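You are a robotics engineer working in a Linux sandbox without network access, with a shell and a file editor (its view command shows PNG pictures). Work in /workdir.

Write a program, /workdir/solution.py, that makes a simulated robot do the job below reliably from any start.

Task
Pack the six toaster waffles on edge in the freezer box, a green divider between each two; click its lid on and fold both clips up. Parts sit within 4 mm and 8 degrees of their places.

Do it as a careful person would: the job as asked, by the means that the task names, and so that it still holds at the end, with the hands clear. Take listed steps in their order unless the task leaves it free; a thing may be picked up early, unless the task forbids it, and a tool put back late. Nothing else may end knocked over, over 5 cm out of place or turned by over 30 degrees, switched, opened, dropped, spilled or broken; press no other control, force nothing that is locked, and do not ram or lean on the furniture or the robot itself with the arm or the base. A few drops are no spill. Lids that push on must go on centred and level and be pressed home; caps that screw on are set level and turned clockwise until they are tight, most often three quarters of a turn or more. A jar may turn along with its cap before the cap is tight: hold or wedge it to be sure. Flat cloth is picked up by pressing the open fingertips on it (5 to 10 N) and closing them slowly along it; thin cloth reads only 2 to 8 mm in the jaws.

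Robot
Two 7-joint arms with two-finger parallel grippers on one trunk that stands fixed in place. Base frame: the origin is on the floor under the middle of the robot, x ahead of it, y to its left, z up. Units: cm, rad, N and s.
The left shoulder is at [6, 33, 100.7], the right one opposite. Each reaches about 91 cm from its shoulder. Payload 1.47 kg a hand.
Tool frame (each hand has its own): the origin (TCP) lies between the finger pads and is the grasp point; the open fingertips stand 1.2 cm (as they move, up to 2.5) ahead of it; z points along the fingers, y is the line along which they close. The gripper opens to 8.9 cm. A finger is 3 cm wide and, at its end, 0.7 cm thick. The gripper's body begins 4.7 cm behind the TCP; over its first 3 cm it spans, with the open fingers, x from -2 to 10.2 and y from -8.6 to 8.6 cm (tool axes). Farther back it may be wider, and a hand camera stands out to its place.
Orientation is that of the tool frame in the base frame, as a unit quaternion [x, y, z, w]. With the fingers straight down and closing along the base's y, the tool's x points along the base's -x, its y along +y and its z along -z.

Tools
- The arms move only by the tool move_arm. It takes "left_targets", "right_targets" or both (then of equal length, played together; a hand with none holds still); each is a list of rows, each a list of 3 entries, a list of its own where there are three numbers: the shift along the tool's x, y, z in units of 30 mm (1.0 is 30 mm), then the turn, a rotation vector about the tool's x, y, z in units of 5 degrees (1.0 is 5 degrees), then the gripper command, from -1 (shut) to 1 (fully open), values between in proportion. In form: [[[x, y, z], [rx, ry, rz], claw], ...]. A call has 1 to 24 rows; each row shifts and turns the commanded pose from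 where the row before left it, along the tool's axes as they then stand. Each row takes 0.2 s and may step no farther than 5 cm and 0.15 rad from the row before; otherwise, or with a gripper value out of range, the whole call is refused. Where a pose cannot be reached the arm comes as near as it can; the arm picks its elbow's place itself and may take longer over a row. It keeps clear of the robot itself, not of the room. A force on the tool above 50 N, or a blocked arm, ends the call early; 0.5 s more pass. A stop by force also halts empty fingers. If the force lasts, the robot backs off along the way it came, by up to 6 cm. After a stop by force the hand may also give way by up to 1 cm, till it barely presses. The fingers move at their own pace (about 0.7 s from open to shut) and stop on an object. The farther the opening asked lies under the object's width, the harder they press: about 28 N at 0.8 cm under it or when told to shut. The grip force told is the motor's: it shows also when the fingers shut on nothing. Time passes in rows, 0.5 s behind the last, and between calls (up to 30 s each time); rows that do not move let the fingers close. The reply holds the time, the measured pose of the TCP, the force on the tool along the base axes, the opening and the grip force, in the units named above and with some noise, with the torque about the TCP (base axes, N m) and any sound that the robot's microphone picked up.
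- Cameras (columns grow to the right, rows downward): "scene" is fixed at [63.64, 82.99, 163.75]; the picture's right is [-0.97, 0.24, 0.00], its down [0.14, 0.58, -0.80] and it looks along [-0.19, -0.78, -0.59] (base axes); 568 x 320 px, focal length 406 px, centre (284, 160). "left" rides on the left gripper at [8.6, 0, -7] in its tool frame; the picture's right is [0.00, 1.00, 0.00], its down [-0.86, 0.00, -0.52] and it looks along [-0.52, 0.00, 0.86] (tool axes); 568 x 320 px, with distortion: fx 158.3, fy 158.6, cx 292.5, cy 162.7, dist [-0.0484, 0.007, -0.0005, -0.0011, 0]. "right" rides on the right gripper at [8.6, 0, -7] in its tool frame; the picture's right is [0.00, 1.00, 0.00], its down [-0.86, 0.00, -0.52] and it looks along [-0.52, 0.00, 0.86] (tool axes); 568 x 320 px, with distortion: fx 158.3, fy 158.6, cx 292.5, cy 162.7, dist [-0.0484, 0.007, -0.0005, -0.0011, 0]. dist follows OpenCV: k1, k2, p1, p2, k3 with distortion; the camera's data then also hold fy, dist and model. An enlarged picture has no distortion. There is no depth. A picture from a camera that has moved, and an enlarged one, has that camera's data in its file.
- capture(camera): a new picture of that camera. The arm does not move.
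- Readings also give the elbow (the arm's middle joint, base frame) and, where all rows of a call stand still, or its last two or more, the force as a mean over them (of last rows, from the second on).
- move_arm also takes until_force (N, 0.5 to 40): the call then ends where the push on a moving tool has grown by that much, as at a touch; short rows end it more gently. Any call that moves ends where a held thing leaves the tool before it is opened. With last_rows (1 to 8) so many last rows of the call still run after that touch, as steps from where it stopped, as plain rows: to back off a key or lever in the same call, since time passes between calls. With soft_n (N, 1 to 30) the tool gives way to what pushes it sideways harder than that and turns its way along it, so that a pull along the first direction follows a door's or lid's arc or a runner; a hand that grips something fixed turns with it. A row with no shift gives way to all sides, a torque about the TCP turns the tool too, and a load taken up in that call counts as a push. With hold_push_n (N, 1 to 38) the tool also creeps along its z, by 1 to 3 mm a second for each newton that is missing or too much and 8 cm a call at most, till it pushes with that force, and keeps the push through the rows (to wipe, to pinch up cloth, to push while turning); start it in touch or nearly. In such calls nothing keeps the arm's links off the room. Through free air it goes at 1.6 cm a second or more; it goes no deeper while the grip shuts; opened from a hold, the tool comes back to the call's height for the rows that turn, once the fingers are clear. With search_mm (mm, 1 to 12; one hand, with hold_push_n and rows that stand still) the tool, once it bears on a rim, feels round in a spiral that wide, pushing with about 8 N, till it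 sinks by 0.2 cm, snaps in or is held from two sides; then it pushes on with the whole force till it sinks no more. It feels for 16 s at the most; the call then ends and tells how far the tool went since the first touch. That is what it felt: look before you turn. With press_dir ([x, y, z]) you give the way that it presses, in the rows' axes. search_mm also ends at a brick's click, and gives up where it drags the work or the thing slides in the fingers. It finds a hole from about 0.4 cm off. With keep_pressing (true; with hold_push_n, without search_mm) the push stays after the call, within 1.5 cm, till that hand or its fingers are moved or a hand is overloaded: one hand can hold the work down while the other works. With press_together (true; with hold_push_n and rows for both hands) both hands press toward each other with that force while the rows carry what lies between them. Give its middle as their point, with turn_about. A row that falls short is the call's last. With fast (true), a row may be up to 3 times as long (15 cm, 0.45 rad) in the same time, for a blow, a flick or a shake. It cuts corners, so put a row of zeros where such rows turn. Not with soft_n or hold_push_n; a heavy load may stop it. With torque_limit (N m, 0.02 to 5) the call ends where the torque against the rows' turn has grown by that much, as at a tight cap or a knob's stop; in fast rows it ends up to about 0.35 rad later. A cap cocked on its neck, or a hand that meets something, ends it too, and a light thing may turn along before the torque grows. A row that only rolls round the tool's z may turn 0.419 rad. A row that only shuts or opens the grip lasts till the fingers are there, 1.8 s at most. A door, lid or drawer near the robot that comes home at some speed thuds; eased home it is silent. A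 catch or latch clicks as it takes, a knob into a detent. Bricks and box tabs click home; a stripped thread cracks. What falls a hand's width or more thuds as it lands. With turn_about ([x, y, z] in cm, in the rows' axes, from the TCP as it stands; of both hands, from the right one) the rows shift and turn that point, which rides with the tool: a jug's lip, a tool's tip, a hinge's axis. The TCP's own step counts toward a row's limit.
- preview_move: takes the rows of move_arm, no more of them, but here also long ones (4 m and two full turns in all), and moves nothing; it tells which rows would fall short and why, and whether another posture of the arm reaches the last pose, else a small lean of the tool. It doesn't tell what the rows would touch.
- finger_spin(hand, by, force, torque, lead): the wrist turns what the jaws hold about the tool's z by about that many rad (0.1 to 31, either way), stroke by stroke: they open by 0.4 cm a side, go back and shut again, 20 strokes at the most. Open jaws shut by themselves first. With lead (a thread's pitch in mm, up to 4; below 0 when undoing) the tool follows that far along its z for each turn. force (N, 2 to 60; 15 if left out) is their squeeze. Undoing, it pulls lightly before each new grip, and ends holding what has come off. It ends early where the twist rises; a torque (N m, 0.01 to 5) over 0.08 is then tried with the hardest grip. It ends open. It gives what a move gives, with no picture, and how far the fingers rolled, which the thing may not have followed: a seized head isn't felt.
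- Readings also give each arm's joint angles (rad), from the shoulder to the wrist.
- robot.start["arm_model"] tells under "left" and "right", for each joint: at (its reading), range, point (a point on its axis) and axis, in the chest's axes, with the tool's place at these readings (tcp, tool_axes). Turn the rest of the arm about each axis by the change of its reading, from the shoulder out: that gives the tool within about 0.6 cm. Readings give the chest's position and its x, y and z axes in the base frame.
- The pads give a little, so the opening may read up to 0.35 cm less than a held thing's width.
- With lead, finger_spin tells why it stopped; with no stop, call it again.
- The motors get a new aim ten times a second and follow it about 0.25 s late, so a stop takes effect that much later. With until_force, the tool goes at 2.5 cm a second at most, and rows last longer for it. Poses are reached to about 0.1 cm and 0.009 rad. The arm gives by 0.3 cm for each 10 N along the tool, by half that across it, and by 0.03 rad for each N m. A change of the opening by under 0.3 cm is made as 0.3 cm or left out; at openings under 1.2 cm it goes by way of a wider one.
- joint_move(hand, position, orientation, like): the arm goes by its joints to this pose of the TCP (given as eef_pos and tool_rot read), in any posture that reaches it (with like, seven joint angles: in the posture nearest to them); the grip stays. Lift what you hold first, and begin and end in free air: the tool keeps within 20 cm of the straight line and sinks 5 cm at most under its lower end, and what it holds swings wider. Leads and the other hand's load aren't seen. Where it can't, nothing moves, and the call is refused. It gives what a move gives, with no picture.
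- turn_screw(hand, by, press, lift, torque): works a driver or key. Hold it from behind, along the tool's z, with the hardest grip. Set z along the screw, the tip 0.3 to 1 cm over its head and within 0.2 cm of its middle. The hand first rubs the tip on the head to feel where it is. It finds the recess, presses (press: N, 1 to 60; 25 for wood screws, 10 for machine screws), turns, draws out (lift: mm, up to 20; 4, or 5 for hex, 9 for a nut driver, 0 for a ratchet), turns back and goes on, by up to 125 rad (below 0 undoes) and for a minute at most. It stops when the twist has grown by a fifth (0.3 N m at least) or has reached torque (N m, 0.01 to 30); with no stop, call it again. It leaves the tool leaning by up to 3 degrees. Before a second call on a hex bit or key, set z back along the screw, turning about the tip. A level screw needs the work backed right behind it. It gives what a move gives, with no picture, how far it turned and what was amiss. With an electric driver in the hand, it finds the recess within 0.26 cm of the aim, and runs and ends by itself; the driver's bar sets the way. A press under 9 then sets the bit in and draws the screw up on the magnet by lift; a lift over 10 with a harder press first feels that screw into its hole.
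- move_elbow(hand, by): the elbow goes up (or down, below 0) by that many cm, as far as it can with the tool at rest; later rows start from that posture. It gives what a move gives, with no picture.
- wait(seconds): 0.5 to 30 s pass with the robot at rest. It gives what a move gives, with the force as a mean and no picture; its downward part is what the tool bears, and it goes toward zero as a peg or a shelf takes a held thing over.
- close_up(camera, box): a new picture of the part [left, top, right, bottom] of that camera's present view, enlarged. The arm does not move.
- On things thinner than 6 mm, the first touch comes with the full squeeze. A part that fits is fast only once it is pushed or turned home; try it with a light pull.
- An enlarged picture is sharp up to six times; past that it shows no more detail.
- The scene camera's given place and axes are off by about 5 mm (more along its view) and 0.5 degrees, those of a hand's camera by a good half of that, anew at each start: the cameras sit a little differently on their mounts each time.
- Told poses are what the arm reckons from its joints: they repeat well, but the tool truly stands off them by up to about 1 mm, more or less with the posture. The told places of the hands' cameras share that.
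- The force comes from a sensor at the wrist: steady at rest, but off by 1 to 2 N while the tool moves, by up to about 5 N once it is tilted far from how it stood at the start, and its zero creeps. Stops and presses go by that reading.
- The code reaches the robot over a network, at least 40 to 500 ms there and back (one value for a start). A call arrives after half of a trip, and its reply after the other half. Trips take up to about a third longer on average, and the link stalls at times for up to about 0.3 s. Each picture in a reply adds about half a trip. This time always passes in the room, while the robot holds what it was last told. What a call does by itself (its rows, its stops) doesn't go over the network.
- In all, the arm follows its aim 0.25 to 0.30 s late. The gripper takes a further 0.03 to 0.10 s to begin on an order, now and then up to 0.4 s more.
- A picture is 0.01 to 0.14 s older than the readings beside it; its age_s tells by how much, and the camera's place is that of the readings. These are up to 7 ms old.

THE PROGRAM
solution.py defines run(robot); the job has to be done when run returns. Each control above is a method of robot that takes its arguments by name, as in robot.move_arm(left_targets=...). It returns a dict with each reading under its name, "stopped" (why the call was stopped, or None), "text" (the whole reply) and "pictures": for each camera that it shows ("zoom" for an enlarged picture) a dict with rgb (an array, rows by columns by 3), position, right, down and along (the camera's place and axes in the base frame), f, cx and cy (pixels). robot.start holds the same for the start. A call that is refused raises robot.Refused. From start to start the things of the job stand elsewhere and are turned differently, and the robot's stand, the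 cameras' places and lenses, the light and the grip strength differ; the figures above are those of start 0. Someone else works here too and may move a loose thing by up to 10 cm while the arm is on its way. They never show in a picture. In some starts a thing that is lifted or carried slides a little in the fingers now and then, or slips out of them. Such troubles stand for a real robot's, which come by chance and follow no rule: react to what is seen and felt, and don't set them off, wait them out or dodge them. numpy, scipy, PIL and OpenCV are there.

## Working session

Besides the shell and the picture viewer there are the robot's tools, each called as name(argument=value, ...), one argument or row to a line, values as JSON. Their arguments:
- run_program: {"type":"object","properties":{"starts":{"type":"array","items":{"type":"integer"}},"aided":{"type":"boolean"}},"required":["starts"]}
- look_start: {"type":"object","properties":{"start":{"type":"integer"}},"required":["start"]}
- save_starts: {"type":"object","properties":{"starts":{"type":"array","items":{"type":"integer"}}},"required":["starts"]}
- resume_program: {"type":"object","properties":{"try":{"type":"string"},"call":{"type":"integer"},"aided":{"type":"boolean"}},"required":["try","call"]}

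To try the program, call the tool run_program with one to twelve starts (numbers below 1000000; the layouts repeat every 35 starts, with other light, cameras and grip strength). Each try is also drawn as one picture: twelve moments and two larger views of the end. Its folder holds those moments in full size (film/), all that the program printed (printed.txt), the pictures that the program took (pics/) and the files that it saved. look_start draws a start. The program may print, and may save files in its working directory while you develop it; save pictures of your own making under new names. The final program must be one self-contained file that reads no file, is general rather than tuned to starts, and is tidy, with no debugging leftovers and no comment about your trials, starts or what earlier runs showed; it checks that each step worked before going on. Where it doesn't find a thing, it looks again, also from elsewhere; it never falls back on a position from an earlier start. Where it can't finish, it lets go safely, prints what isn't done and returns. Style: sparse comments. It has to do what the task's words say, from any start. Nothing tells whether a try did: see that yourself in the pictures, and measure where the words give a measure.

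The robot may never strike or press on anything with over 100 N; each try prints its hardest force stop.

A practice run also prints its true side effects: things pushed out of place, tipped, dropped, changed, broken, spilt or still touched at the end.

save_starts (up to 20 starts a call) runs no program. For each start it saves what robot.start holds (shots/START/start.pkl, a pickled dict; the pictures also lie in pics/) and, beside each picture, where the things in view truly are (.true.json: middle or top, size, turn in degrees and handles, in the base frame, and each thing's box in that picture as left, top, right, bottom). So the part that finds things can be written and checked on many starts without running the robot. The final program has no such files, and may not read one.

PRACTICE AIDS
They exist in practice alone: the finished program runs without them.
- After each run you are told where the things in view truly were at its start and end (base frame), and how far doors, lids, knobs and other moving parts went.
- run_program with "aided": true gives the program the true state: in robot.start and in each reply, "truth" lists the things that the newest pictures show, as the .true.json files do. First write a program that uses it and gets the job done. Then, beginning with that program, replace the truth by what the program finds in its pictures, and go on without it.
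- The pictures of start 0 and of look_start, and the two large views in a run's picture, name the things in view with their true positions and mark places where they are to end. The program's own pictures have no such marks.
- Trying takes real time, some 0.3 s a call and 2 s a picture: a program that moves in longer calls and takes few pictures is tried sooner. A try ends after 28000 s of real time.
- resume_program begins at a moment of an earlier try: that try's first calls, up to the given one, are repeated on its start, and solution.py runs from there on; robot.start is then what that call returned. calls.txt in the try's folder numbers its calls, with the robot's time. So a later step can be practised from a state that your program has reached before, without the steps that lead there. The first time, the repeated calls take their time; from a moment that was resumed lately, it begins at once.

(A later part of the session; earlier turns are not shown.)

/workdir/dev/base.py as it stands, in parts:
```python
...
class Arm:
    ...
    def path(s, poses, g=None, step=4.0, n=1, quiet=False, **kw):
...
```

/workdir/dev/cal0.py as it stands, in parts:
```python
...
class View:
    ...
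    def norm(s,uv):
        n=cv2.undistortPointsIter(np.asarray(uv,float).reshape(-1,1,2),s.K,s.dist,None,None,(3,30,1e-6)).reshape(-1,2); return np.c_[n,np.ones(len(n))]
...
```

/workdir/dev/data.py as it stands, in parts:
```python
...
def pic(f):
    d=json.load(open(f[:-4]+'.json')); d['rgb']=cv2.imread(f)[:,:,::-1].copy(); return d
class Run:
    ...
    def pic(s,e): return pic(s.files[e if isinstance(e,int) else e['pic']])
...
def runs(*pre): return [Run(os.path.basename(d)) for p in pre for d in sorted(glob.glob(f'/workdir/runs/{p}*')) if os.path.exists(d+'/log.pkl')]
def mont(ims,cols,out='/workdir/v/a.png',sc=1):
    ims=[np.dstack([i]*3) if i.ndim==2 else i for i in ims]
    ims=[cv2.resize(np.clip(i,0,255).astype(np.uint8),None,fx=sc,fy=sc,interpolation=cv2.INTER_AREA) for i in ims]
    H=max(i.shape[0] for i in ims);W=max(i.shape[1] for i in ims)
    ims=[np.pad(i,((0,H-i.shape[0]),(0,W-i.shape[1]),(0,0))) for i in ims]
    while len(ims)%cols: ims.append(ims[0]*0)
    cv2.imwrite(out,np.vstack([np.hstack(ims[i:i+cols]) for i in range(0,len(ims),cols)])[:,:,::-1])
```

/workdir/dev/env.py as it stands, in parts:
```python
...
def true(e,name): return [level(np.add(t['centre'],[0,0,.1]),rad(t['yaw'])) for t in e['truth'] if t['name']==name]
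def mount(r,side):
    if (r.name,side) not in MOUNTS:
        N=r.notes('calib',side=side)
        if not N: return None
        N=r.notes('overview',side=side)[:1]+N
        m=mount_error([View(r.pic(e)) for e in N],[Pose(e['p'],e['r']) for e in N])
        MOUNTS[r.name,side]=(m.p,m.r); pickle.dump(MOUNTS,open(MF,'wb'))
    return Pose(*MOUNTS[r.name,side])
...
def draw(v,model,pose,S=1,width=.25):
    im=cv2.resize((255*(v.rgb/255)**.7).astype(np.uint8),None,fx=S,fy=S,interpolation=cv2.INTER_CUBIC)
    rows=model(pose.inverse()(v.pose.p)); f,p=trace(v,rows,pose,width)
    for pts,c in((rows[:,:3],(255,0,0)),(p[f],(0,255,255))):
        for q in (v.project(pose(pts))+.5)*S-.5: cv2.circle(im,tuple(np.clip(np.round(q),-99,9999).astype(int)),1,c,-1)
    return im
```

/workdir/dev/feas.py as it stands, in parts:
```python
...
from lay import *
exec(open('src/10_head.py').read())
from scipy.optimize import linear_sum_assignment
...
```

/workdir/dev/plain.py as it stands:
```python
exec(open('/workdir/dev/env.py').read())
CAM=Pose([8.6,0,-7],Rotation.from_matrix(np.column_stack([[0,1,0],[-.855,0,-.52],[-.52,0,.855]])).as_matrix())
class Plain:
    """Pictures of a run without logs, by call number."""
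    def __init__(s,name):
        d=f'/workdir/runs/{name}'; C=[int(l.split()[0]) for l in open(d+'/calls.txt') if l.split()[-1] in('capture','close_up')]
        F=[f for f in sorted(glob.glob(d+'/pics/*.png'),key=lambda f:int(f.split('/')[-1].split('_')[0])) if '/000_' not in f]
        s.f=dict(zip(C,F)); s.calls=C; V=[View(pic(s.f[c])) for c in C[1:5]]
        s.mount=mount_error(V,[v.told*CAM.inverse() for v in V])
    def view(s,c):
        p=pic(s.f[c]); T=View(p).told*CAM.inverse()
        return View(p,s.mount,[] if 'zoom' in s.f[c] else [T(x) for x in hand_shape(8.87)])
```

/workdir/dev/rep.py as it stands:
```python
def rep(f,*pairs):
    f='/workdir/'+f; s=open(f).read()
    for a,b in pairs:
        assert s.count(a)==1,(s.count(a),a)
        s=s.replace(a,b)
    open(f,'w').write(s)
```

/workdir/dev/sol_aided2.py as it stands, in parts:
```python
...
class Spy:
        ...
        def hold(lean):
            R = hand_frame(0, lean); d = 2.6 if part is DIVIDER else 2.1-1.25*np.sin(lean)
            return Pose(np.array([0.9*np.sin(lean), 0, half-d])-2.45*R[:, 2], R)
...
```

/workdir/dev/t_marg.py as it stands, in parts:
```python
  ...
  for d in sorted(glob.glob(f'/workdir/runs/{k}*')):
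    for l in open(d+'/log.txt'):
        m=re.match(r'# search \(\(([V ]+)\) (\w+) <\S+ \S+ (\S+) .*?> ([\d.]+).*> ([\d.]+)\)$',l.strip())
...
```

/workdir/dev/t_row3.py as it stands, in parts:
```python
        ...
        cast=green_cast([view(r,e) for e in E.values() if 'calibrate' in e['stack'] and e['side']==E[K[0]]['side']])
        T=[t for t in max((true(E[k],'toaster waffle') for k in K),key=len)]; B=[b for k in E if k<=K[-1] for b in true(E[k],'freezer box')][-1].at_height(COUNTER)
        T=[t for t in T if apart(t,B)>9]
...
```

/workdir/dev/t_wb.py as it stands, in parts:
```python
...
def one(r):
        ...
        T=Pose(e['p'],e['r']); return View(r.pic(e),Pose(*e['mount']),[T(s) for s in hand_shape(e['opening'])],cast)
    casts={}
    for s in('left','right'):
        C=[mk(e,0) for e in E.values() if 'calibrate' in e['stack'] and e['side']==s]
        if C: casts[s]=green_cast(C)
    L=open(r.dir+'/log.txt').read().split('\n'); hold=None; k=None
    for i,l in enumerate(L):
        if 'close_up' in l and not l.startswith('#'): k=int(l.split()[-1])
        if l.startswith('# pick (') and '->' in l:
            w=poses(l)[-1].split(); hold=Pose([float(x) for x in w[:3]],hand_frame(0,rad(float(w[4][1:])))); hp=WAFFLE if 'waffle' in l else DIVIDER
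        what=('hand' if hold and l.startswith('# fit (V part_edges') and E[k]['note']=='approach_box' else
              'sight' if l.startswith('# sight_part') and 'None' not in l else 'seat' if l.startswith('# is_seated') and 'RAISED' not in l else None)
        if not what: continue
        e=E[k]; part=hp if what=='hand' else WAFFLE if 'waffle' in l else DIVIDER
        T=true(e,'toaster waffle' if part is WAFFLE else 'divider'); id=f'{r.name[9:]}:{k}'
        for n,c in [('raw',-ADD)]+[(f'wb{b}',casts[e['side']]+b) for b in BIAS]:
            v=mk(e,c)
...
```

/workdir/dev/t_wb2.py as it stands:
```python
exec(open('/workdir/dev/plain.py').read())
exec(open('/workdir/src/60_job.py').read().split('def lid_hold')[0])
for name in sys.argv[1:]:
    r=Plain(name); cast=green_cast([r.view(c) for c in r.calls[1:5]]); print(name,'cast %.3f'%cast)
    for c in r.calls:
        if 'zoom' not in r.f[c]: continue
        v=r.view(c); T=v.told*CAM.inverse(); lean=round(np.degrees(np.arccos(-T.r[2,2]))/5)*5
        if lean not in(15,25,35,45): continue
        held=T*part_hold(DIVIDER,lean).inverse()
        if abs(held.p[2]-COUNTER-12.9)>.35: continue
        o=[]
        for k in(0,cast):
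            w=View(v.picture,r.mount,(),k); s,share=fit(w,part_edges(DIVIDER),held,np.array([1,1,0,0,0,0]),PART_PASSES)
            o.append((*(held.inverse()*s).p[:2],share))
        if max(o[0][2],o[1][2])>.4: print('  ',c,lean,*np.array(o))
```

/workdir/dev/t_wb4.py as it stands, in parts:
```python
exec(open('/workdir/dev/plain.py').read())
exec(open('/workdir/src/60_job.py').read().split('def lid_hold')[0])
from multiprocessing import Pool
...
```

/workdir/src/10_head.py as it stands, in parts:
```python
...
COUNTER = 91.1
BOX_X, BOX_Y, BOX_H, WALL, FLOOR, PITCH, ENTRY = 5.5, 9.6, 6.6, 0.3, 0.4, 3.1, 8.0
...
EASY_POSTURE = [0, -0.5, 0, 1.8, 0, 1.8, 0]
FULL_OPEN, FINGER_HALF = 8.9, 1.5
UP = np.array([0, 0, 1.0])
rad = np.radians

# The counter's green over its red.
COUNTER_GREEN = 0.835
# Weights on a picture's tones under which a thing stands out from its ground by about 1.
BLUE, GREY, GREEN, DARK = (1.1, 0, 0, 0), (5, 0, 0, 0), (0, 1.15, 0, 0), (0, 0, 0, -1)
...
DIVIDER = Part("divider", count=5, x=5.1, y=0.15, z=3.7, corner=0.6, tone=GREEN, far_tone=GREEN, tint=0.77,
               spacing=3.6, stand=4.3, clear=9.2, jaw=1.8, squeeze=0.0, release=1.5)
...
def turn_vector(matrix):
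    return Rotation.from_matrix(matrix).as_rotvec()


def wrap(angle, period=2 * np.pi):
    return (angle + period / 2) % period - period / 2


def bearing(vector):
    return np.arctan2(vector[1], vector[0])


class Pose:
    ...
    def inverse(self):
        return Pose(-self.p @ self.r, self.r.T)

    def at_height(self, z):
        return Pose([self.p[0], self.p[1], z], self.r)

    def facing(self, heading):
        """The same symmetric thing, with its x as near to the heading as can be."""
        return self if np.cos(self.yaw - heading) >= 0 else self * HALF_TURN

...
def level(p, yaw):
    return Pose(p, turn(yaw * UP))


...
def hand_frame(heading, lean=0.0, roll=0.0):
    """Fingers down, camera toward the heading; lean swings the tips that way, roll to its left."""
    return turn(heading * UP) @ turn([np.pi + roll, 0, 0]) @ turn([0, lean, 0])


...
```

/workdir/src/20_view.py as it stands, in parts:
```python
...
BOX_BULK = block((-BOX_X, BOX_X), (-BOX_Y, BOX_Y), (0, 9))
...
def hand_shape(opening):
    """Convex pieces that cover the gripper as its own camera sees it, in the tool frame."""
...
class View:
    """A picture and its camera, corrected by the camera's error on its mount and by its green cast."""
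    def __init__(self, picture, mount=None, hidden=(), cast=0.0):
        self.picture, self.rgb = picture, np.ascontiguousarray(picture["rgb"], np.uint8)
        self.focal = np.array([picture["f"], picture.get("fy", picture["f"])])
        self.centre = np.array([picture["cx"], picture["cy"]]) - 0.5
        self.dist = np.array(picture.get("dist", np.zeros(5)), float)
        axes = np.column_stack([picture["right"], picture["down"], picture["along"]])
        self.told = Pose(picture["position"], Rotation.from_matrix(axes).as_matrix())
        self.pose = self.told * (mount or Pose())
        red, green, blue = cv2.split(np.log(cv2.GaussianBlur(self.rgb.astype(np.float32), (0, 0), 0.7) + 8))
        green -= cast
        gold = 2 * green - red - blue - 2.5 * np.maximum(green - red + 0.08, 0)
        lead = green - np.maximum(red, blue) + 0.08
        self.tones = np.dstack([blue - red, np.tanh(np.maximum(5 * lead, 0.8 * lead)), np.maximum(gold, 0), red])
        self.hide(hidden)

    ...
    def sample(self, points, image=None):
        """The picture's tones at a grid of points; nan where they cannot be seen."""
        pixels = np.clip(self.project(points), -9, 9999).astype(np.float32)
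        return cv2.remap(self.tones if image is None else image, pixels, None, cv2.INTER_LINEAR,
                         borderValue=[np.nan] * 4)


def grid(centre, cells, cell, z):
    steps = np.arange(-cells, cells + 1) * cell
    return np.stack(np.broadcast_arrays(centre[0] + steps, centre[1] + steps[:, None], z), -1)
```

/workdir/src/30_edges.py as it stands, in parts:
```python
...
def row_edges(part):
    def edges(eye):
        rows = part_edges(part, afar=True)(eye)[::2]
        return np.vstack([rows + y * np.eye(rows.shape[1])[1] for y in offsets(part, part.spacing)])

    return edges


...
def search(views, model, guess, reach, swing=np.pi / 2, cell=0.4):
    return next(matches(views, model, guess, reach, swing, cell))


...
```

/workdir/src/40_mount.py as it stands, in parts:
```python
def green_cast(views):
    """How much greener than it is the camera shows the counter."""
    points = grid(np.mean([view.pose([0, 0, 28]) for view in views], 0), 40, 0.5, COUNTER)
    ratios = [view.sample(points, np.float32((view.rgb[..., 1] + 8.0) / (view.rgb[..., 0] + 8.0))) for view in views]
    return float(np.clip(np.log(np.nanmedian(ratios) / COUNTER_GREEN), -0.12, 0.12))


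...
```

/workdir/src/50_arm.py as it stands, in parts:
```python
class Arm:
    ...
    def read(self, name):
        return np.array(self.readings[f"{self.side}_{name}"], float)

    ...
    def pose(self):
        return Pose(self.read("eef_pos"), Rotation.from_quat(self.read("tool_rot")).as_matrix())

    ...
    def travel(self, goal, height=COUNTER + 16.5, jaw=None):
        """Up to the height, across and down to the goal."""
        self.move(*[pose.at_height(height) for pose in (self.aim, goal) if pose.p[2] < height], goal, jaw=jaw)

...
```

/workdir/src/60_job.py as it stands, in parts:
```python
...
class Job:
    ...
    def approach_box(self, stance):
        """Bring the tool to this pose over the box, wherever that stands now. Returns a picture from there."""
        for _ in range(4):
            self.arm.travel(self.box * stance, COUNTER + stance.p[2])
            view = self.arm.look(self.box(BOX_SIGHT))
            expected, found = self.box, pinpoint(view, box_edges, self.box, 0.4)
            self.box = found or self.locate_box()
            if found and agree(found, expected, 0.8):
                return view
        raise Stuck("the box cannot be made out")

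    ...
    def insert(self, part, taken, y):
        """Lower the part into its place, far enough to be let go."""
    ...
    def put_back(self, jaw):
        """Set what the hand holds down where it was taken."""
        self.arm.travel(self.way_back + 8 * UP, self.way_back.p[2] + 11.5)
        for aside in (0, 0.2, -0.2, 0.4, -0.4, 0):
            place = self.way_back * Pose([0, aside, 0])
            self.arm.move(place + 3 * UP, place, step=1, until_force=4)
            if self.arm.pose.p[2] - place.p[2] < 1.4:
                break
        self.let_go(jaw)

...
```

```bash
cd /workdir; rm -f v/a.png; python - <<'E'
exec(open('/workdir/dev/plain.py').read())
r=Plain('035_start3068'); cast=green_cast([r.view(c) for c in r.calls[1:5]]); print('cast',cast,'mount',r.mount.p,np.degrees(turn_vector(r.mount.r)))
C=r.calls[8:]; M=row_edges(DIVIDER); T=level([48.8,-11.7,95.4],rad(-48))
for i in range(0,len(C)-2,3):
    o=[]
    for k in(0,cast):
        V=[View(v.picture,r.mount,[(v.told*CAM.inverse())(x) for x in hand_shape(8.87)]+[level([57.8,-26.2,COUNTER],rad(-46))(BOX_BULK)],k) for v in map(r.view,C[i:i+3])]
        a,b=V[0].pose([0,0,29]),V[2].pose([0,0,29]); spot=level((a+b)/2,bearing(b-a)-np.pi/2).at_height(COUNTER+DIVIDER.stand)
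        f,s=search(V,M,search(V,M,spot,24)[0],8,.12,.2); o.append(f'{f.p[:2]} {np.degrees(f.yaw):.0f} {s:.2f} true {search(V,M,T,1,.05,.2)[1]:.2f}')
    print(C[i],spot.p[:2],*o,sep=' | ')
ims=[]
for c in C[3:6]:
    w=View(r.view(c).picture,r.mount,(),cast)
    ims+=[draw(w,M,T,3)[150:750,520:1200],cv2.resize(np.clip(np.nan_to_num(w.tones@np.array(GREEN))*170+50,0,255).astype(np.uint8),None,fx=3,fy=3)[150:750,520:1200]]
mont(ims[::2]+ims[1::2],3,sc=.7)
E
```

```text
cast 0.11545281857252121 mount [-0.05  0.12 -0.13] [-0.33  0.17 -0.18]
21 | [ 43.48 -17.21] | [ 48.88 -11.81] -48 0.45 true 0.43 | [ 48.88 -11.81] -48 0.35 true 0.33
27 | [ 45.29 -13.66] | [ 48.89 -11.86] -48 0.44 true 0.44 | [ 48.89 -11.86] -48 0.35 true 0.34
33 | [ 45.24 -13.64] | [ 48.84 -11.84] -48 0.39 true 0.38 | [ 48.84 -11.84] -48 0.30 true 0.28
39 | [ 23.26 -25.82] | [ 48.86 -11.82] -48 0.28 true 0.29 | [ 46.06 -14.22] -48 0.33 true 0.33
45 | [ 42.3  -16.02] | [ 48.9  -11.82] -48 0.44 true 0.43 | [ 48.9  -11.82] -48 0.36 true 0.35
51 | [ 45.21 -13.66] | [ 48.81 -11.66] -48 0.44 true 0.46 | [ 49.01 -11.86] -48 0.34 true 0.36
57 | [36.13  1.43] | [ 48.73 -11.57] -48 0.51 true 0.53 | [ 48.73 -11.57] -48 0.46 true 0.48
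63 | [ 45.08 -13.43] | [ 48.88 -11.83] -49 0.44 true 0.42 | [ 48.88 -11.83] -49 0.35 true 0.33
69 | [ 45.26 -13.84] | [ 48.86 -11.84] -48 0.45 true 0.45 | [ 48.86 -11.84] -48 0.36 true 0.35
75 | [63.73 -8.69] | [ 48.93 -11.69] -48 0.34 true 0.34 | [ 49.13 -11.89] -48 0.37 true 0.38
81 | [ 45.75 -13.73] | [ 48.75 -11.73] -49 0.40 true 0.41 | [ 48.95 -11.93] -49 0.32 true 0.32
87 | [ 45.32 -13.79] | [ 48.92 -11.79] -48 0.43 true 0.42 | [ 48.92 -11.79] -48 0.34 true 0.32
93 | [ 51.87 -35.64] | [ 48.87 -12.04] -47 0.31 true 0.30 | [ 48.87 -12.04] -49 0.39 true 0.39
99 | [ 45.28 -14.16] | [ 48.88 -11.76] -48 0.44 true 0.42 | [ 48.88 -11.76] -48 0.34 true 0.33
105 | [ 45.17 -13.53] | [ 48.77 -11.73] -48 0.44 true 0.45 | [ 48.97 -11.93] -48 0.35 true 0.35
```

View /workdir/v/a.png

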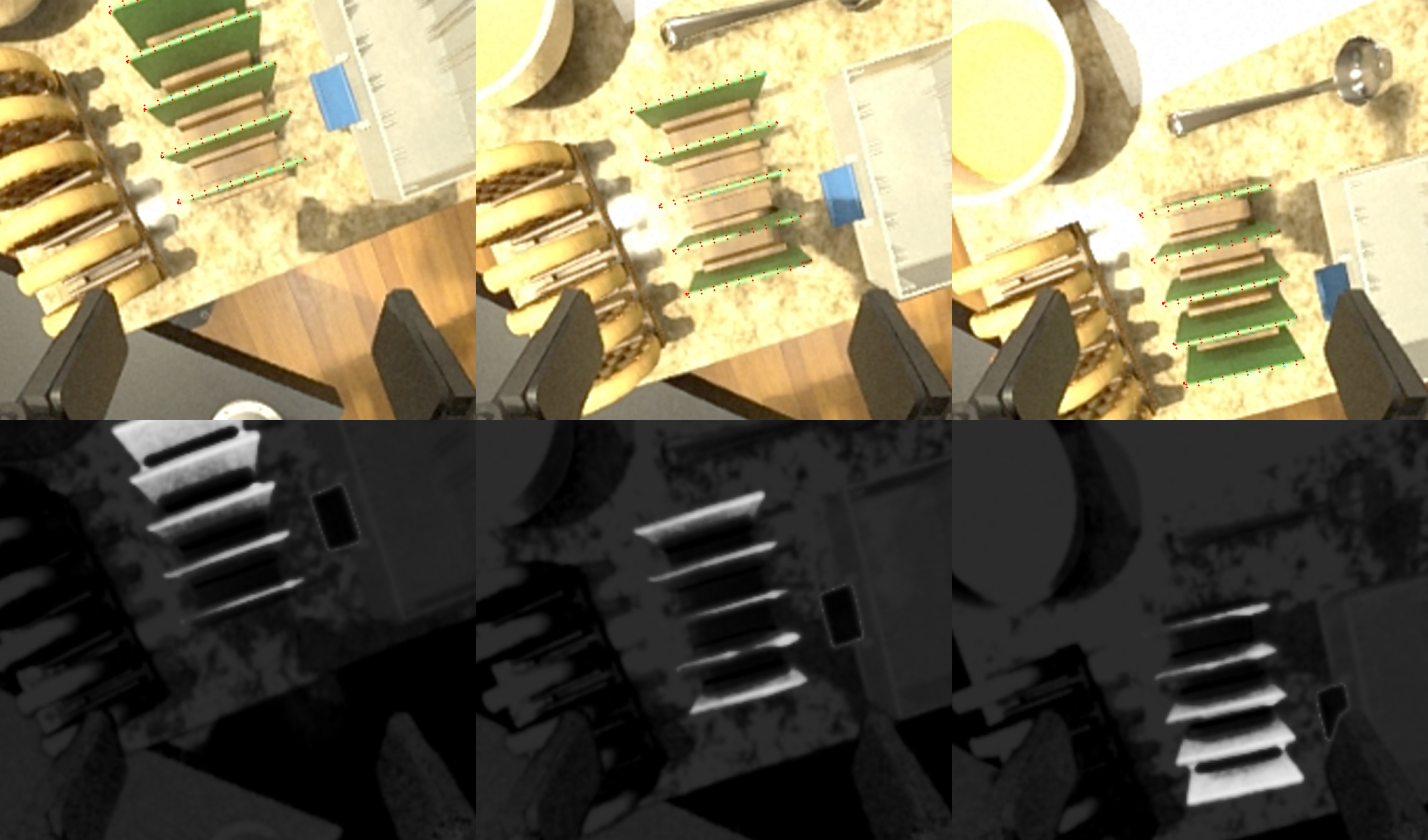

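```bash
cd /workdir; rm -f v/a.png; python - <<'E'
exec(open('/workdir/dev/plain.py').read())
r=Plain('035_start3063'); cast=green_cast([r.view(c) for c in r.calls[1:5]]); print('cast',cast)
print([(c,'z' if 'zoom' in r.f[c] else 'c') for c in r.calls])
ims=[]
for c in [c for c in r.calls if c>=55 and 'zoom' in r.f[c]][:24]:
    im=r.view(c).rgb; s=min(200/im.shape[0],320/im.shape[1]); im=cv2.resize(im,None,fx=s,fy=s,interpolation=cv2.INTER_AREA); cv2.putText(im,str(c),(4,18),0,.6,(255,0,0),2); ims.append(im)
mont(ims,5)
E
```

```text
cast 0.050992388278245926
[(4, 'c'), (7, 'c'), (9, 'c'), (11, 'c'), (13, 'c'), (15, 'c'), (17, 'c'), (19, 'c'), (21, 'c'), (23, 'c'), (25, 'c'), (27, 'c'), (29, 'c'), (31, 'c'), (33, 'z'), (38, 'z'), (46, 'z'), (48, 'z'), (53, 'z'), (59, 'z'), (66, 'z'), (73, 'z'), (79, 'z'), (86, 'z'), (93, 'z'), (109, 'c'), (111, 'c'), (113, 'c'), (115, 'z'), (120, 'z'), (128, 'z'), (130, 'z'), (135, 'z'), (143, 'z'), (145, 'z'), (150, 'z'), (152, 'z'), (154, 'z'), (156, 'z')]
```

View /workdir/v/a.png

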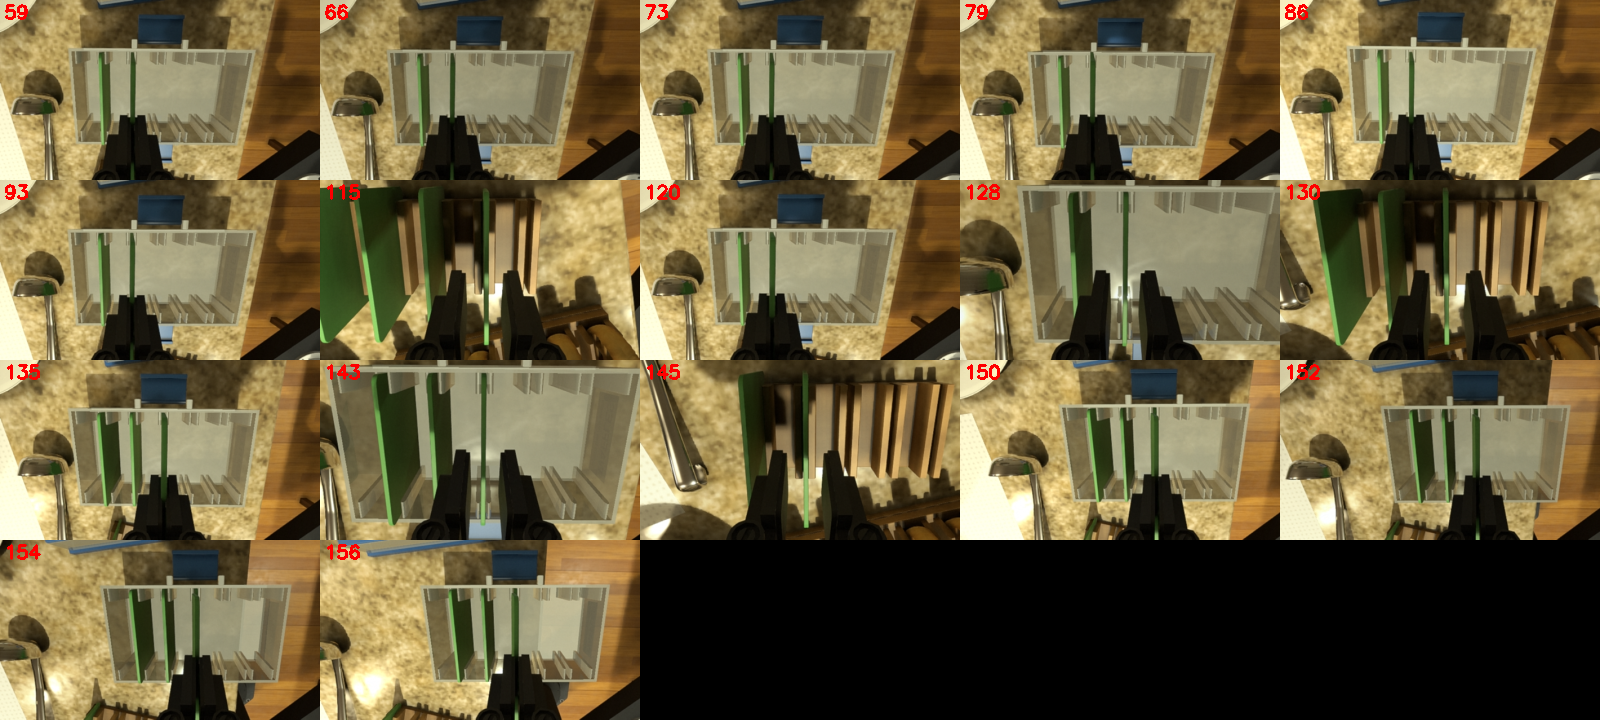

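```bash
cd /workdir; rm -f v/a.png; python dev/t_wb2.py 035_start3063; cat > dev/t_slide.py <<'E'
# how far parts had shifted in the fingers at the hover pictures
exec(open('/workdir/dev/env.py').read())
import re
poses=lambda l:re.findall(r'<(.*?)>',l.replace('->',''))
n=0
for r in runs('018','020','021','022','023','024','025','026','028','029','032','033'):
    E={e['pic']:e for e in r.log if 'stack' in e}; hold=None
    for l in open(r.dir+'/log.txt'):
        if l.startswith('# pick (') and '->' in l:
            w=poses(l)[-1].split(); hold=Pose([float(x) for x in w[:3]],hand_frame(0,rad(float(w[4][1:])))); name='toaster waffle' if 'waffle' in l else 'divider'; last=np.zeros(3)
        if l.startswith(('# let_go','# insert')): hold=None
        if hold and 'close_up' in l and not l.startswith('#'):
            e=E[int(l.split()[-1])]; held=Pose(e['p'],e['r'])*hold.inverse(); T=[t for t in e['truth'] if t['name']==name]
            if not T or e['opening']>1.9: continue
            t=min(T,key=lambda t:np.linalg.norm(t['centre']-held.p)); d=held.inverse()(np.add(t['centre'],[0,0,.1])); n+=1
            if .45<np.linalg.norm(d-last) and np.linalg.norm(d)<4: print(r.name,e['pic'],name,d,{k:v for k,v in t.items() if k in('top','size','tilt')}); last=d
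print(n,t)
E
python dev/t_slide.py; python - <<'E'
exec(open('/workdir/dev/plain.py').read())
r=Plain('035_start3063'); ims=[]
for c in (53,120,135,150,156):
    v=r.view(c); T=v.told*CAM.inverse()
    a=np.linspace(-.55,.42,600)[:,None]; b=np.linspace(-.22,.22,280)[None]
    P=v.told(np.stack(np.broadcast_arrays(b,a,1.),-1)*20); im=v.sample(P,v.rgb); im=(255*(im/255)**.6).astype(np.uint8); cv2.putText(im,str(c),(4,18),0,.6,(255,0,0),2); ims.append(im)
    print(c,T.p,np.degrees(np.arccos(-T.r[2,2])).round(1))
mont(ims,5)
E
```

```text
035_start3063 cast 0.051
   38 15 [0.22 0.   0.68] [0.22 0.01 0.79]
   53 15 [0.17 0.01 0.81] [0.17 0.01 0.81]
   59 15 [0.26 0.02 0.78] [0.26 0.02 0.81]
   66 15 [0.26 0.02 0.84] [0.26 0.03 0.84]
   73 15 [0.21 0.03 0.78] [0.21 0.02 0.69]
   79 15 [0.22 0.03 0.84] [0.21 0.02 0.75]
   86 15 [0.22 0.02 0.88] [0.21 0.02 0.84]
   93 15 [0.21 0.02 0.84] [0.21 0.03 0.75]
   120 15 [0.11 0.   0.84] [0.11 0.01 0.84]
   135 15 [0.14 0.   0.81] [0.13 0.   0.81]
   150 15 [0.61 0.09 0.65] [0.61 0.09 0.74]
   152 15 [0.61 0.09 0.71] [0.61 0.1  0.79]
   154 15 [0.58 0.08 0.76] [0.57 0.1  0.74]
   156 15 [0.57 0.08 0.74] [0.56 0.1  0.71]
018_start107 65 divider [ 0.35 -0.08 -0.47] {'size': [10.2, 0.3, 7.4], 'tilt': 2}
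020_start1053 45 toaster waffle [ 0.11  0.01 -0.54] {'size': [9.9, 9.9, 1.7], 'tilt': 90}
020_start107 18 divider [ 0.1  -0.01 -0.63] {'size': [10.2, 0.3, 7.4], 'tilt': 0}
020_start107 39 toaster waffle [ 0.05  0.03 -1.02] {'size': [9.9, 9.9, 1.7], 'tilt': 91}
020_start1082 129 toaster waffle [ 0.09 -0.08 -0.47] {'size': [9.9, 9.9, 1.7], 'tilt': 90}
020_start148 36 toaster waffle [-0.17 -0.08 -0.77] {'size': [9.9, 9.9, 1.7], 'tilt': 90}
021_start2000 31 toaster waffle [ 0.09 -0.03  0.88] {'size': [9.9, 9.9, 1.7], 'tilt': 90}
021_start2000 32 toaster waffle [-0.06  0.01  1.58] {'size': [9.9, 9.9, 1.7], 'tilt': 90}
021_start2000 37 toaster waffle [ 0.13 -0.02  1.4 ] {'size': [9.9, 9.9, 1.7], 'tilt': 89}
021_start2004 12 divider [-0.04 -0.04 -1.67] {'size': [10.2, 0.3, 7.4], 'tilt': 1}
021_start2004 84 toaster waffle [-0.15 -0.1  -0.61] {'size': [9.9, 9.9, 1.7], 'tilt': 89}
021_start2005 12 divider [ 0.07 -0.03 -1.51] {'size': [10.2, 0.3, 7.4], 'tilt': 1}
021_start2009 36 toaster waffle [-0.26  0.01 -0.69] {'size': [9.9, 9.9, 1.7], 'tilt': 91}
021_start2009 45 toaster waffle [-0.68  0.06 -1.72] {'size': [9.9, 9.9, 1.7], 'tilt': 91}
021_start2010 18 divider [ 0.05  0.03 -0.48] {'size': [10.2, 0.3, 7.4], 'tilt': 1}
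021_start2010 33 toaster waffle [ 0.01  0.08 -0.46] {'size': [9.9, 9.9, 1.7], 'tilt': 90}
021_start2013 34 toaster waffle [-0.19 -0.01  0.7 ] {'size': [9.9, 9.9, 1.7], 'tilt': 90}
021_start2013 35 toaster waffle [-0.27 -0.04  1.59] {'size': [9.9, 9.9, 1.7], 'tilt': 89}
021_start2013 36 toaster waffle [-0.32 -0.02  2.29] {'size': [9.9, 9.9, 1.7], 'tilt': 89}
022_start2016 21 divider [-0.07  0.04 -1.76] {'size': [10.2, 0.3, 7.4], 'tilt': 3}
022_start2018 26 divider [ 0.04  0.08 -1.93] {'size': [10.2, 0.3, 7.4], 'tilt': 2}
022_start2026 44 toaster waffle [ 0.05 -0.06 -0.7 ] {'size': [9.9, 9.9, 1.7], 'tilt': 89}
023_start2031 81 toaster waffle [-1.54  0.03 -0.04] {'size': [9.9, 9.9, 1.7], 'tilt': 90}
023_start2031 94 toaster waffle [-0.14 -0.05 -0.66] {'size': [9.9, 9.9, 1.7], 'tilt': 90}
024_start2030 36 divider [ 0.24 -0.08 -0.52] {'size': [10.2, 0.3, 7.4], 'tilt': 0}
025_start2015 15 divider [ 0.21  0.01 -0.64] {'size': [10.2, 0.3, 7.4], 'tilt': 1}
025_start2034 57 divider [0.02 0.07 2.12] {'size': [10.2, 0.3, 7.4], 'tilt': 0}
026_start2100 24 divider [-0.06 -0.   -0.62] {'size': [10.2, 0.3, 7.4], 'tilt': 1}
026_start2103 40 toaster waffle [-0.07  0.04 -0.5 ] {'size': [9.9, 9.9, 1.7], 'tilt': 90}
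026_start2103 49 toaster waffle [ 0.07 -0.06 -0.45] {'size': [9.9, 9.9, 1.7], 'tilt': 90}
026_start2107 45 toaster waffle [ 0.02  0.01 -0.48] {'size': [9.9, 9.9, 1.7], 'tilt': 90}
026_start2111 36 toaster waffle [-0.49  0.12 -0.48] {'size': [9.9, 9.9, 1.7], 'tilt': 91}
026_start2111 59 toaster waffle [-0.36  0.1  -0.34] {'size': [9.9, 9.9, 1.7], 'tilt': 90}
028_start3023 24 divider [ 0.04  0.07 -0.64] {'size': [10.2, 0.3, 7.4], 'tilt': 1}
029_start2125 15 divider [ 0.09 -0.06 -1.72] {'size': [10.2, 0.3, 7.4], 'tilt': 1}
029_start2130 39 toaster waffle [ 0.08  0.01 -0.46] {'size': [9.9, 9.9, 1.7], 'tilt': 91}
032_start2010 48 divider [1.07 0.05 1.77] {'size': [10.2, 0.3, 7.4], 'tilt': 27}
032_start2015 15 divider [ 0.07 -0.09 -0.68] {'size': [10.2, 0.3, 7.4], 'tilt': 0}
1068 {'name': 'divider', 'centre': [58.2, -24.8, 103.9], 'size': [10.2, 0.3, 7.4], 'yaw': -37.0, 'tilt': 0, 'foot_top_z': [100.2, 107.6]}
53 [ 66.41 -20.21 107.6 ] 15.3
120 [ 66.53 -20.03 107.59] 15.3
135 [ 64.35 -22.13 107.58] 15.1
150 [ 62.16 -24.29 107.39] 14.9
156 [ 56.9  -31.52 107.49] 15.2
```

View /workdir/v/a.png

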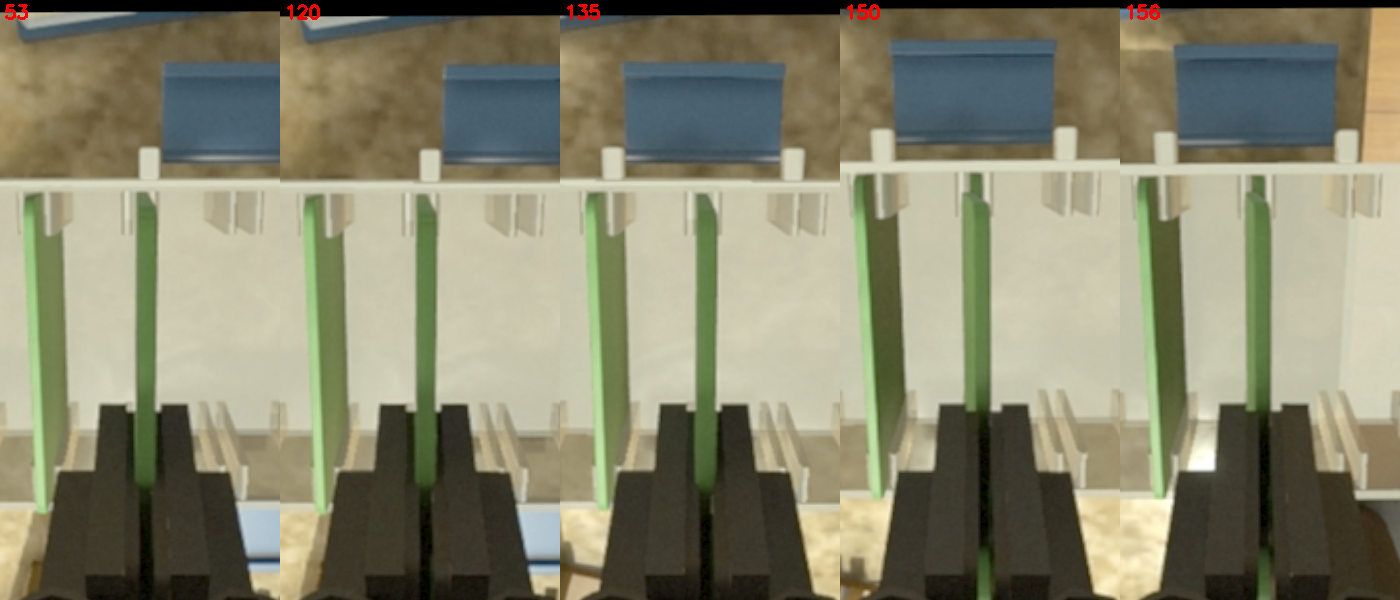

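```bash
cd /workdir; cat dev/spy.py; cat > dev/t_ref.py <<'E'
# true pose of the held divider in the box frame at the end of each lead_in
exec(open('/workdir/dev/env.py').read())
import re
ok=[]
for r in runs(*sys.argv[1:]):
    C=[e for e in r.log if 'stack' not in e and 'note' not in e]
    L=open(r.dir+'/log.txt').read().split('\n'); n=0
    for i,l in enumerate(L):
        if l.startswith('# pick ('): n=0
        if not l.startswith('# lead_in') or 'RAISED' in l: continue
        rest=[m for m in L[i+1:] if m.startswith(('# insert','# carry'))][0]; good=rest.startswith('# insert') and 'RAISED' not in rest
        j=max(k for k in range(i) if L[k].startswith('# carry')); M=[m for m in L[j:i] if not m.startswith('#')]
        e=C[int(M[-1].split()[0])-1]; d=min(true(e,'divider'),key=lambda p:-p.p[2]); b=true(e,'freezer box')[0].facing(rad(float(re.findall(r' y(\S+)',l)[1])))
        row=[*b.inverse()(d.p)[:2],d.p[2]-COUNTER-3.7-6.6]; row[1]=wrap(row[1],PITCH); n+=1
        if good and n==1: ok.append(row)
        else: print(r.name,M[-1].split()[0],n,'ok ' if good else 'BAD',l[-5:],len(M),np.array(row),re.search(r'F\[.*?\]',M[-1])[0],re.findall(r' t(\S+)>',l)[0])
ok=np.array(ok); print(len(ok),ok.mean(0),ok.std(0))
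E
python dev/t_ref.py 026 028 029 032 033
```

```text
import pickle, time
np.set_printoptions(precision=2, suppress=True, linewidth=200)
class Spy:
    """Logs every call to log.txt and log.pkl."""
    def __init__(s, robot):
        s.r = robot; s.start = robot.start; s.Refused = robot.Refused; s.log = []; s.n = 0; s.npic = 0
        s.truth = robot.start.get('truth'); s.f = open('log.txt', 'w'); s.last = robot.start
    def note(s, *a, **data):
        s.f.write('# ' + ' '.join(str(x) for x in a) + '\n'); s.f.flush()
        if data: s.log.append(dict(note=a[0], pic=s.npic-1, truth=s.truth, **data))
    def close(s):
        pickle.dump(s.log, open('log.pkl', 'wb')); s.f.close()
    def __getattr__(s, name):
        def call(**kw):
            rep = getattr(s.r, name)(**kw); s.n += 1
            if rep.get('pictures'):
                s.truth = rep.get('truth'); s.npic += 1
                s.f.write(f"{s.n} {name} {kw} pic {s.npic-1}\n")
            elif 'time_s' in rep:
                s.last = rep
                for h in ('left', 'right'):
                    if h+'_targets' in kw or kw.get('hand') == h:
                        s.f.write(f"{s.n} t{rep['time_s']} {name[:5]} {h[0]} n{len(kw.get(h+'_targets',[]))} p{rep[h+'_eef_pos']} F{rep[h+'_force']} o{rep[h+'_opening']}/{rep[h+'_grip_force']} q{np.round(rep[h+'_joint angles'],1).tolist()} {rep.get('heard') or ''} {'STOP '+rep['stopped'][8:110] if rep['stopped'] else ''}\n")
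            else: s.f.write(f"{s.n} {name} {rep['text'][:300]}\n")
            s.log.append(dict(call=name, n=s.n, pic=s.npic-1 if rep.get('pictures') else None, kw={k: v for k, v in kw.items() if 'targets' not in k}, rep={k: v for k, v in rep.items() if k not in ('pictures', 'text')}))
            return rep
        return callTraceback (most recent call last):
  File "/workdir/dev/t_ref.py", line 13, in <module>
    e=C[int(M[-1].split()[0])-1]; d=min(true(e,'divider'),key=lambda p:-p.p[2]); b=true(e,'freezer box')[0].facing(rad(float(re.findall(r' y(\S+)',l)[1])))
                                        ~~~~^^^^^^^^^^^^^
  File "<string>", line 6, in true
KeyError: 'truth'
```

```bash
cd /workdir && sed -i "s/e=C\[int(M\[-1\].split()\[0\])-1\];/e=C[int(M[-1].split()[0])-1]['rep'];/" dev/t_ref.py && python dev/t_ref.py 026 028 029 032 033 2>&1 | tail -70
```

```text
029_start2124 49 1 BAD False 3 [ 0.04  0.04 -0.3 ] F[-0.1, -0.4, -0.3] 15.0
029_start2124 55 2 BAD  True 4 [-0.05  0.24 -0.1 ] F[-0.2, -0.6, 0.2] 15.0
029_start2124 61 3 ok   True 3 [ 0.1   0.04 -1.2 ] F[-0.1, -0.5, 0.0] 15.0
029_start2132 35 1 BAD  True 3 [ 0.12  0.1  -1.3 ] F[0.2, -0.2, 0.1] 15.0
029_start2132 101 1 BAD False 3 [-0.01 -0.1  -0.4 ] F[-0.5, 0.1, 0.5] 15.0
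029_start2132 107 2 ok   True 4 [-0.02  0.1  -0.2 ] F[0.3, -0.4, 0.0] 15.0
033_start2001 41 1 BAD  True 3 [-0.07 -0.06 -1.2 ] F[0.1, -0.2, 0.0] 15.0
033_start2001 116 1 BAD  True 3 [ 0.   0.  -1.1] F[0.1, -0.3, 0.0] 15.0
033_start2001 192 1 BAD  True 3 [ 0.04 -0.08 -1.2 ] F[0.1, 0.5, -0.1] 15.0
033_start2003 41 1 BAD  True 3 [ 0.16 -0.06 -1.2 ] F[0.7, 0.6, -0.3] 15.0
033_start2003 122 1 BAD  True 4 [-0.01 -0.14 -0.1 ] F[0.2, 0.4, 0.0] 15.0
033_start2003 200 1 BAD  True 3 [ 0.01 -0.02 -1.1 ] F[0.5, 0.8, 0.3] 15.0
033_start2007 50 1 BAD  True 3 [ 0.04  0.08 -1.2 ] F[0.0, 0.0, 0.0] 35.0
033_start2007 126 1 BAD  True 3 [ 0.14  0.04 -1.2 ] F[-0.2, 0.3, 0.0] 15.0
033_start2007 200 1 BAD  True 3 [ 0.12  0.01 -1.2 ] F[-0.3, -0.2, -0.1] 15.0
033_start2008 36 1 BAD  True 3 [ 0.03 -0.07 -1.3 ] F[0.1, 0.4, 0.0] 15.0
033_start2008 113 1 BAD  True 3 [ 0.   0.  -1.1] F[0.4, 0.2, 0.5] 15.0
033_start2015 41 1 BAD  True 3 [ 0.1  -0.02 -1.2 ] F[0.3, 0.1, -0.3] 15.0
033_start2015 130 1 BAD  True 3 [ 0.06  0.08 -1.2 ] F[0.2, 0.0, -0.1] 15.0
033_start2015 175 1 BAD  True 3 [ 0.04  0.03 -1.2 ] F[0.2, 0.2, -0.4] 15.0
033_start2016 41 1 BAD  True 3 [ 0.08  0.02 -1.2 ] F[-0.2, -0.4, -0.5] 15.0
033_start2016 83 1 BAD  True 3 [ 0.07 -0.07 -1.2 ] F[-0.5, -0.4, -0.6] 15.0
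033_start2027 35 1 BAD  True 3 [ 0.12 -0.   -1.2 ] F[0.6, -0.5, -0.4] 15.0
033_start2030 41 1 BAD  True 3 [ 0.04 -0.08 -1.2 ] F[0.0, 0.4, -0.2] 15.0
033_start2030 149 1 BAD  True 3 [ 0.06 -0.08 -1.2 ] F[-0.3, -0.2, 0.0] 15.0
159 [ 0.06  0.   -1.19] [0.09 0.06 0.22]
```

```bash
cd /workdir && python - <<'E'
import sys; sys.path.insert(0,'dev')
from rep import rep
rep('src/10_head.py',('FULL_OPEN, FINGER_HALF = 8.9, 1.5\n','FULL_OPEN, FINGER_HALF = 8.9, 1.5\n# Extra height on the way, for a part that has slid down in the fingers.\nSAG = 1.8\n'))
rep('src/60_job.py',
('self.arm.travel(self.box * stance, COUNTER + stance.p[2])','self.arm.travel(self.box * stance, COUNTER + stance.p[2] + SAG)'),
('self.way_back.p[2] + 11.5)','self.way_back.p[2] + 11.5 + SAG)'))
E
cat > dev/t_cast2.py <<'E'
exec(open('/workdir/dev/env.py').read())
from multiprocessing import Pool
cv2.setNumThreads(1)
def one(d):
    F=[f for f in sorted(glob.glob(d+'/pics/*.png'),key=lambda f:int(f.split('/')[-1].split('_')[0])) if '/000_' not in f]
    V=[View(pic(f)) for f in F[1:5]]; P=grid(np.mean([v.pose([0,0,28]) for v in V],0),40,.5,COUNTER)
    c=np.vstack([v.sample(P,np.float32(v.rgb)).reshape(-1,3) for v in V]); c=c[np.isfinite(c[:,0])]
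    l=np.log((c[:,1]+8)/(c[:,0]+8)/COUNTER_GREEN)
    v=View(pic([f for f in F if 'zoom' in f][1])) if any('zoom' in f for f in F) else None; w=[np.nan]*2
    if v:
        a=v.pose.r[:,2]; box,s=search([v],box_edges,Pose(v.pose.p+a*(COUNTER+5-v.pose.p[2])/a[2]).at_height(COUNTER),8)
        f=v.sample(box(grid((0,0),6,.5,.4)),np.float32(v.rgb)).reshape(-1,3); w=[np.nanmedian(np.log((f[:,1]+8)/(f[:,0]+8)))+.08,np.nanmedian(f[:,0])]
    s=pic(d+'/pics/000_right.png')['rgb']
    return d[-4:],np.median(c[:,0]),(c[:,0]>245).mean(),np.median(l),np.median(l[c[:,0]<245]),*w,s.mean()
with Pool(2) as p: R=p.map(one,[d for k in('026','027','029','030','034','035') for d in sorted(glob.glob(f'/workdir/runs/{k}*'))])
R.sort(key=lambda r:-r[1]); print('red clipped cast unclipped box boxred startmean')
for r in R[:14]+R[14::10]+R[-3:]: print(r[0],np.array(r[1:]))
E
python dev/t_cast2.py
```

```text
red clipped cast unclipped box boxred startmean
3068 [215.74   0.38   0.12   0.03    nan    nan 144.57]
3051 [182.48   0.14  -0.05  -0.06  -0.05 241.38 113.48]
3046 [171.38   0.15   0.    -0.01  -0.01 239.93  95.19]
3064 [169.68   0.06  -0.    -0.01  -0.01 217.32  90.75]
3054 [165.75   0.04   0.07   0.06   0.06 211.81 101.33]
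3023 [165.62   0.09  -0.02  -0.03  -0.13  58.46  96.54]
3059 [165.23   0.11  -0.    -0.02  -0.01 228.09 104.44]
3035 [163.16   0.09   0.04   0.04   0.03 213.16  92.6 ]
2104 [163.05   0.13   0.01   0.     0.   223.64 100.19]
2134 [160.57   0.07   0.01   0.    -0.01 219.55  83.33]
2143 [160.21   0.05   0.01   0.     0.01 201.01 100.16]
2132 [157.73   0.03  -0.03  -0.03   0.01 189.59 110.34]
3060 [157.19   0.02   0.02   0.02   0.01 192.62  85.91]
3048 [155.73   0.09  -0.03  -0.04  -0.01 237.64 112.11]
2133 [155.54   0.05   0.01   0.     0.01 198.54  88.77]
3026 [147.05   0.02   0.01   0.01   0.   179.38  87.47]
3040 [140.83   0.01  -0.01  -0.01  -0.01 179.56  91.11]
2127 [133.23   0.02   0.     0.     0.   161.65  76.05]
2101 [128.96   0.    -0.04  -0.04  -0.04 154.14  70.35]
3030 [119.42   0.01   0.01   0.01   0.01 172.91  69.24]
3022 [112.39   0.    -0.01  -0.01  -0.08 245.06  83.7 ]
3031 [106.73   0.    -0.03  -0.03  -0.03 143.65  68.36]
3036 [105.64   0.     0.09   0.09   0.09 150.52  64.24]
```

save_starts(
  starts=[5000,5001,5002,5003,5004,5005,5006,5007,5008,5009,5010,5011,5012,5013,5014,5015,5016,5017,5018,5019],
)

```text
shots/5000: start.pkl, pics/000_scene.true.json, pics/000_right.true.json, pics/000_left.true.json
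shots/5001: start.pkl, pics/000_scene.true.json, pics/000_right.true.json, pics/000_left.true.json
shots/5002: start.pkl, pics/000_scene.true.json, pics/000_right.true.json, pics/000_left.true.json
shots/5003: start.pkl, pics/000_scene.true.json, pics/000_right.true.json, pics/000_left.true.json
shots/5004: start.pkl, pics/000_scene.true.json, pics/000_right.true.json, pics/000_left.true.json
shots/5005: start.pkl, pics/000_scene.true.json, pics/000_right.true.json, pics/000_left.true.json
shots/5006: start.pkl, pics/000_scene.true.json, pics/000_right.true.json, pics/000_left.true.json
shots/5007: start.pkl, pics/000_scene.true.json, pics/000_right.true.json, pics/000_left.true.json
shots/5008: start.pkl, pics/000_scene.true.json, pics/000_right.true.json, pics/000_left.true.json
shots/5009: start.pkl, pics/000_scene.true.json, pics/000_right.true.json, pics/000_left.true.json
shots/5010: start.pkl, pics/000_scene.true.json, pics/000_right.true.json, pics/000_left.true.json
shots/5011: start.pkl, pics/000_scene.true.json, pics/000_right.true.json, pics/000_left.true.json
shots/5012: start.pkl, pics/000_scene.true.json, pics/000_right.true.json, pics/000_left.true.json
shots/5013: start.pkl, pics/000_scene.true.json, pics/000_right.true.json, pics/000_left.true.json
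shots/5014: start.pkl, pics/000_scene.true.json, pics/000_right.true.json, pics/000_left.true.json
shots/5015: start.pkl, pics/000_scene.true.json, pics/000_right.true.json, pics/000_left.true.json
shots/5016: start.pkl, pics/000_scene.true.json, pics/000_right.true.json, pics/000_left.true.json
shots/5017: start.pkl, pics/000_scene.true.json, pics/000_right.true.json, pics/000_left.true.json
shots/5018: start.pkl, pics/000_scene.true.json, pics/000_right.true.json, pics/000_left.true.json
shots/5019: start.pkl, pics/000_scene.true.json, pics/000_right.true.json, pics/000_left.true.json
```

```bash
cd /workdir && python - <<'E'
import sys; sys.path.insert(0,'dev')
from rep import rep
rep('src/40_mount.py',('''    ratios = [view.sample(points, np.float32((view.rgb[..., 1] + 8.0) / (view.rgb[..., 0] + 8.0))) for view in views]
    return float(np.clip(np.log(np.nanmedian(ratios) / COUNTER_GREEN), -0.12, 0.12))
''','''    red, green, _ = np.vstack([view.sample(points, np.float32(view.rgb)) for view in views]).T
    ratios = ((green + 8) / (red + 8))[red < 245]
    return float(np.clip(np.log(np.median([*ratios, COUNTER_GREEN]) / COUNTER_GREEN), -0.12, 0.12))
'''),('the camera shows the counter."""','the camera shows the counter, where that is not overexposed."""'))
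rep('src/20_view.py',('lead = green - np.maximum(red, blue) + 0.08','lead = np.minimum(green + 0.08, WHITE) - np.maximum(red, blue)'))
rep('src/10_head.py',('''# The counter's green over its red.
COUNTER_GREEN = 0.835
''','''# The counter's green over its red, and the log level at which a colour saturates.
COUNTER_GREEN, WHITE = 0.83, 5.572
'''))
E
```

```text
(no output)
```

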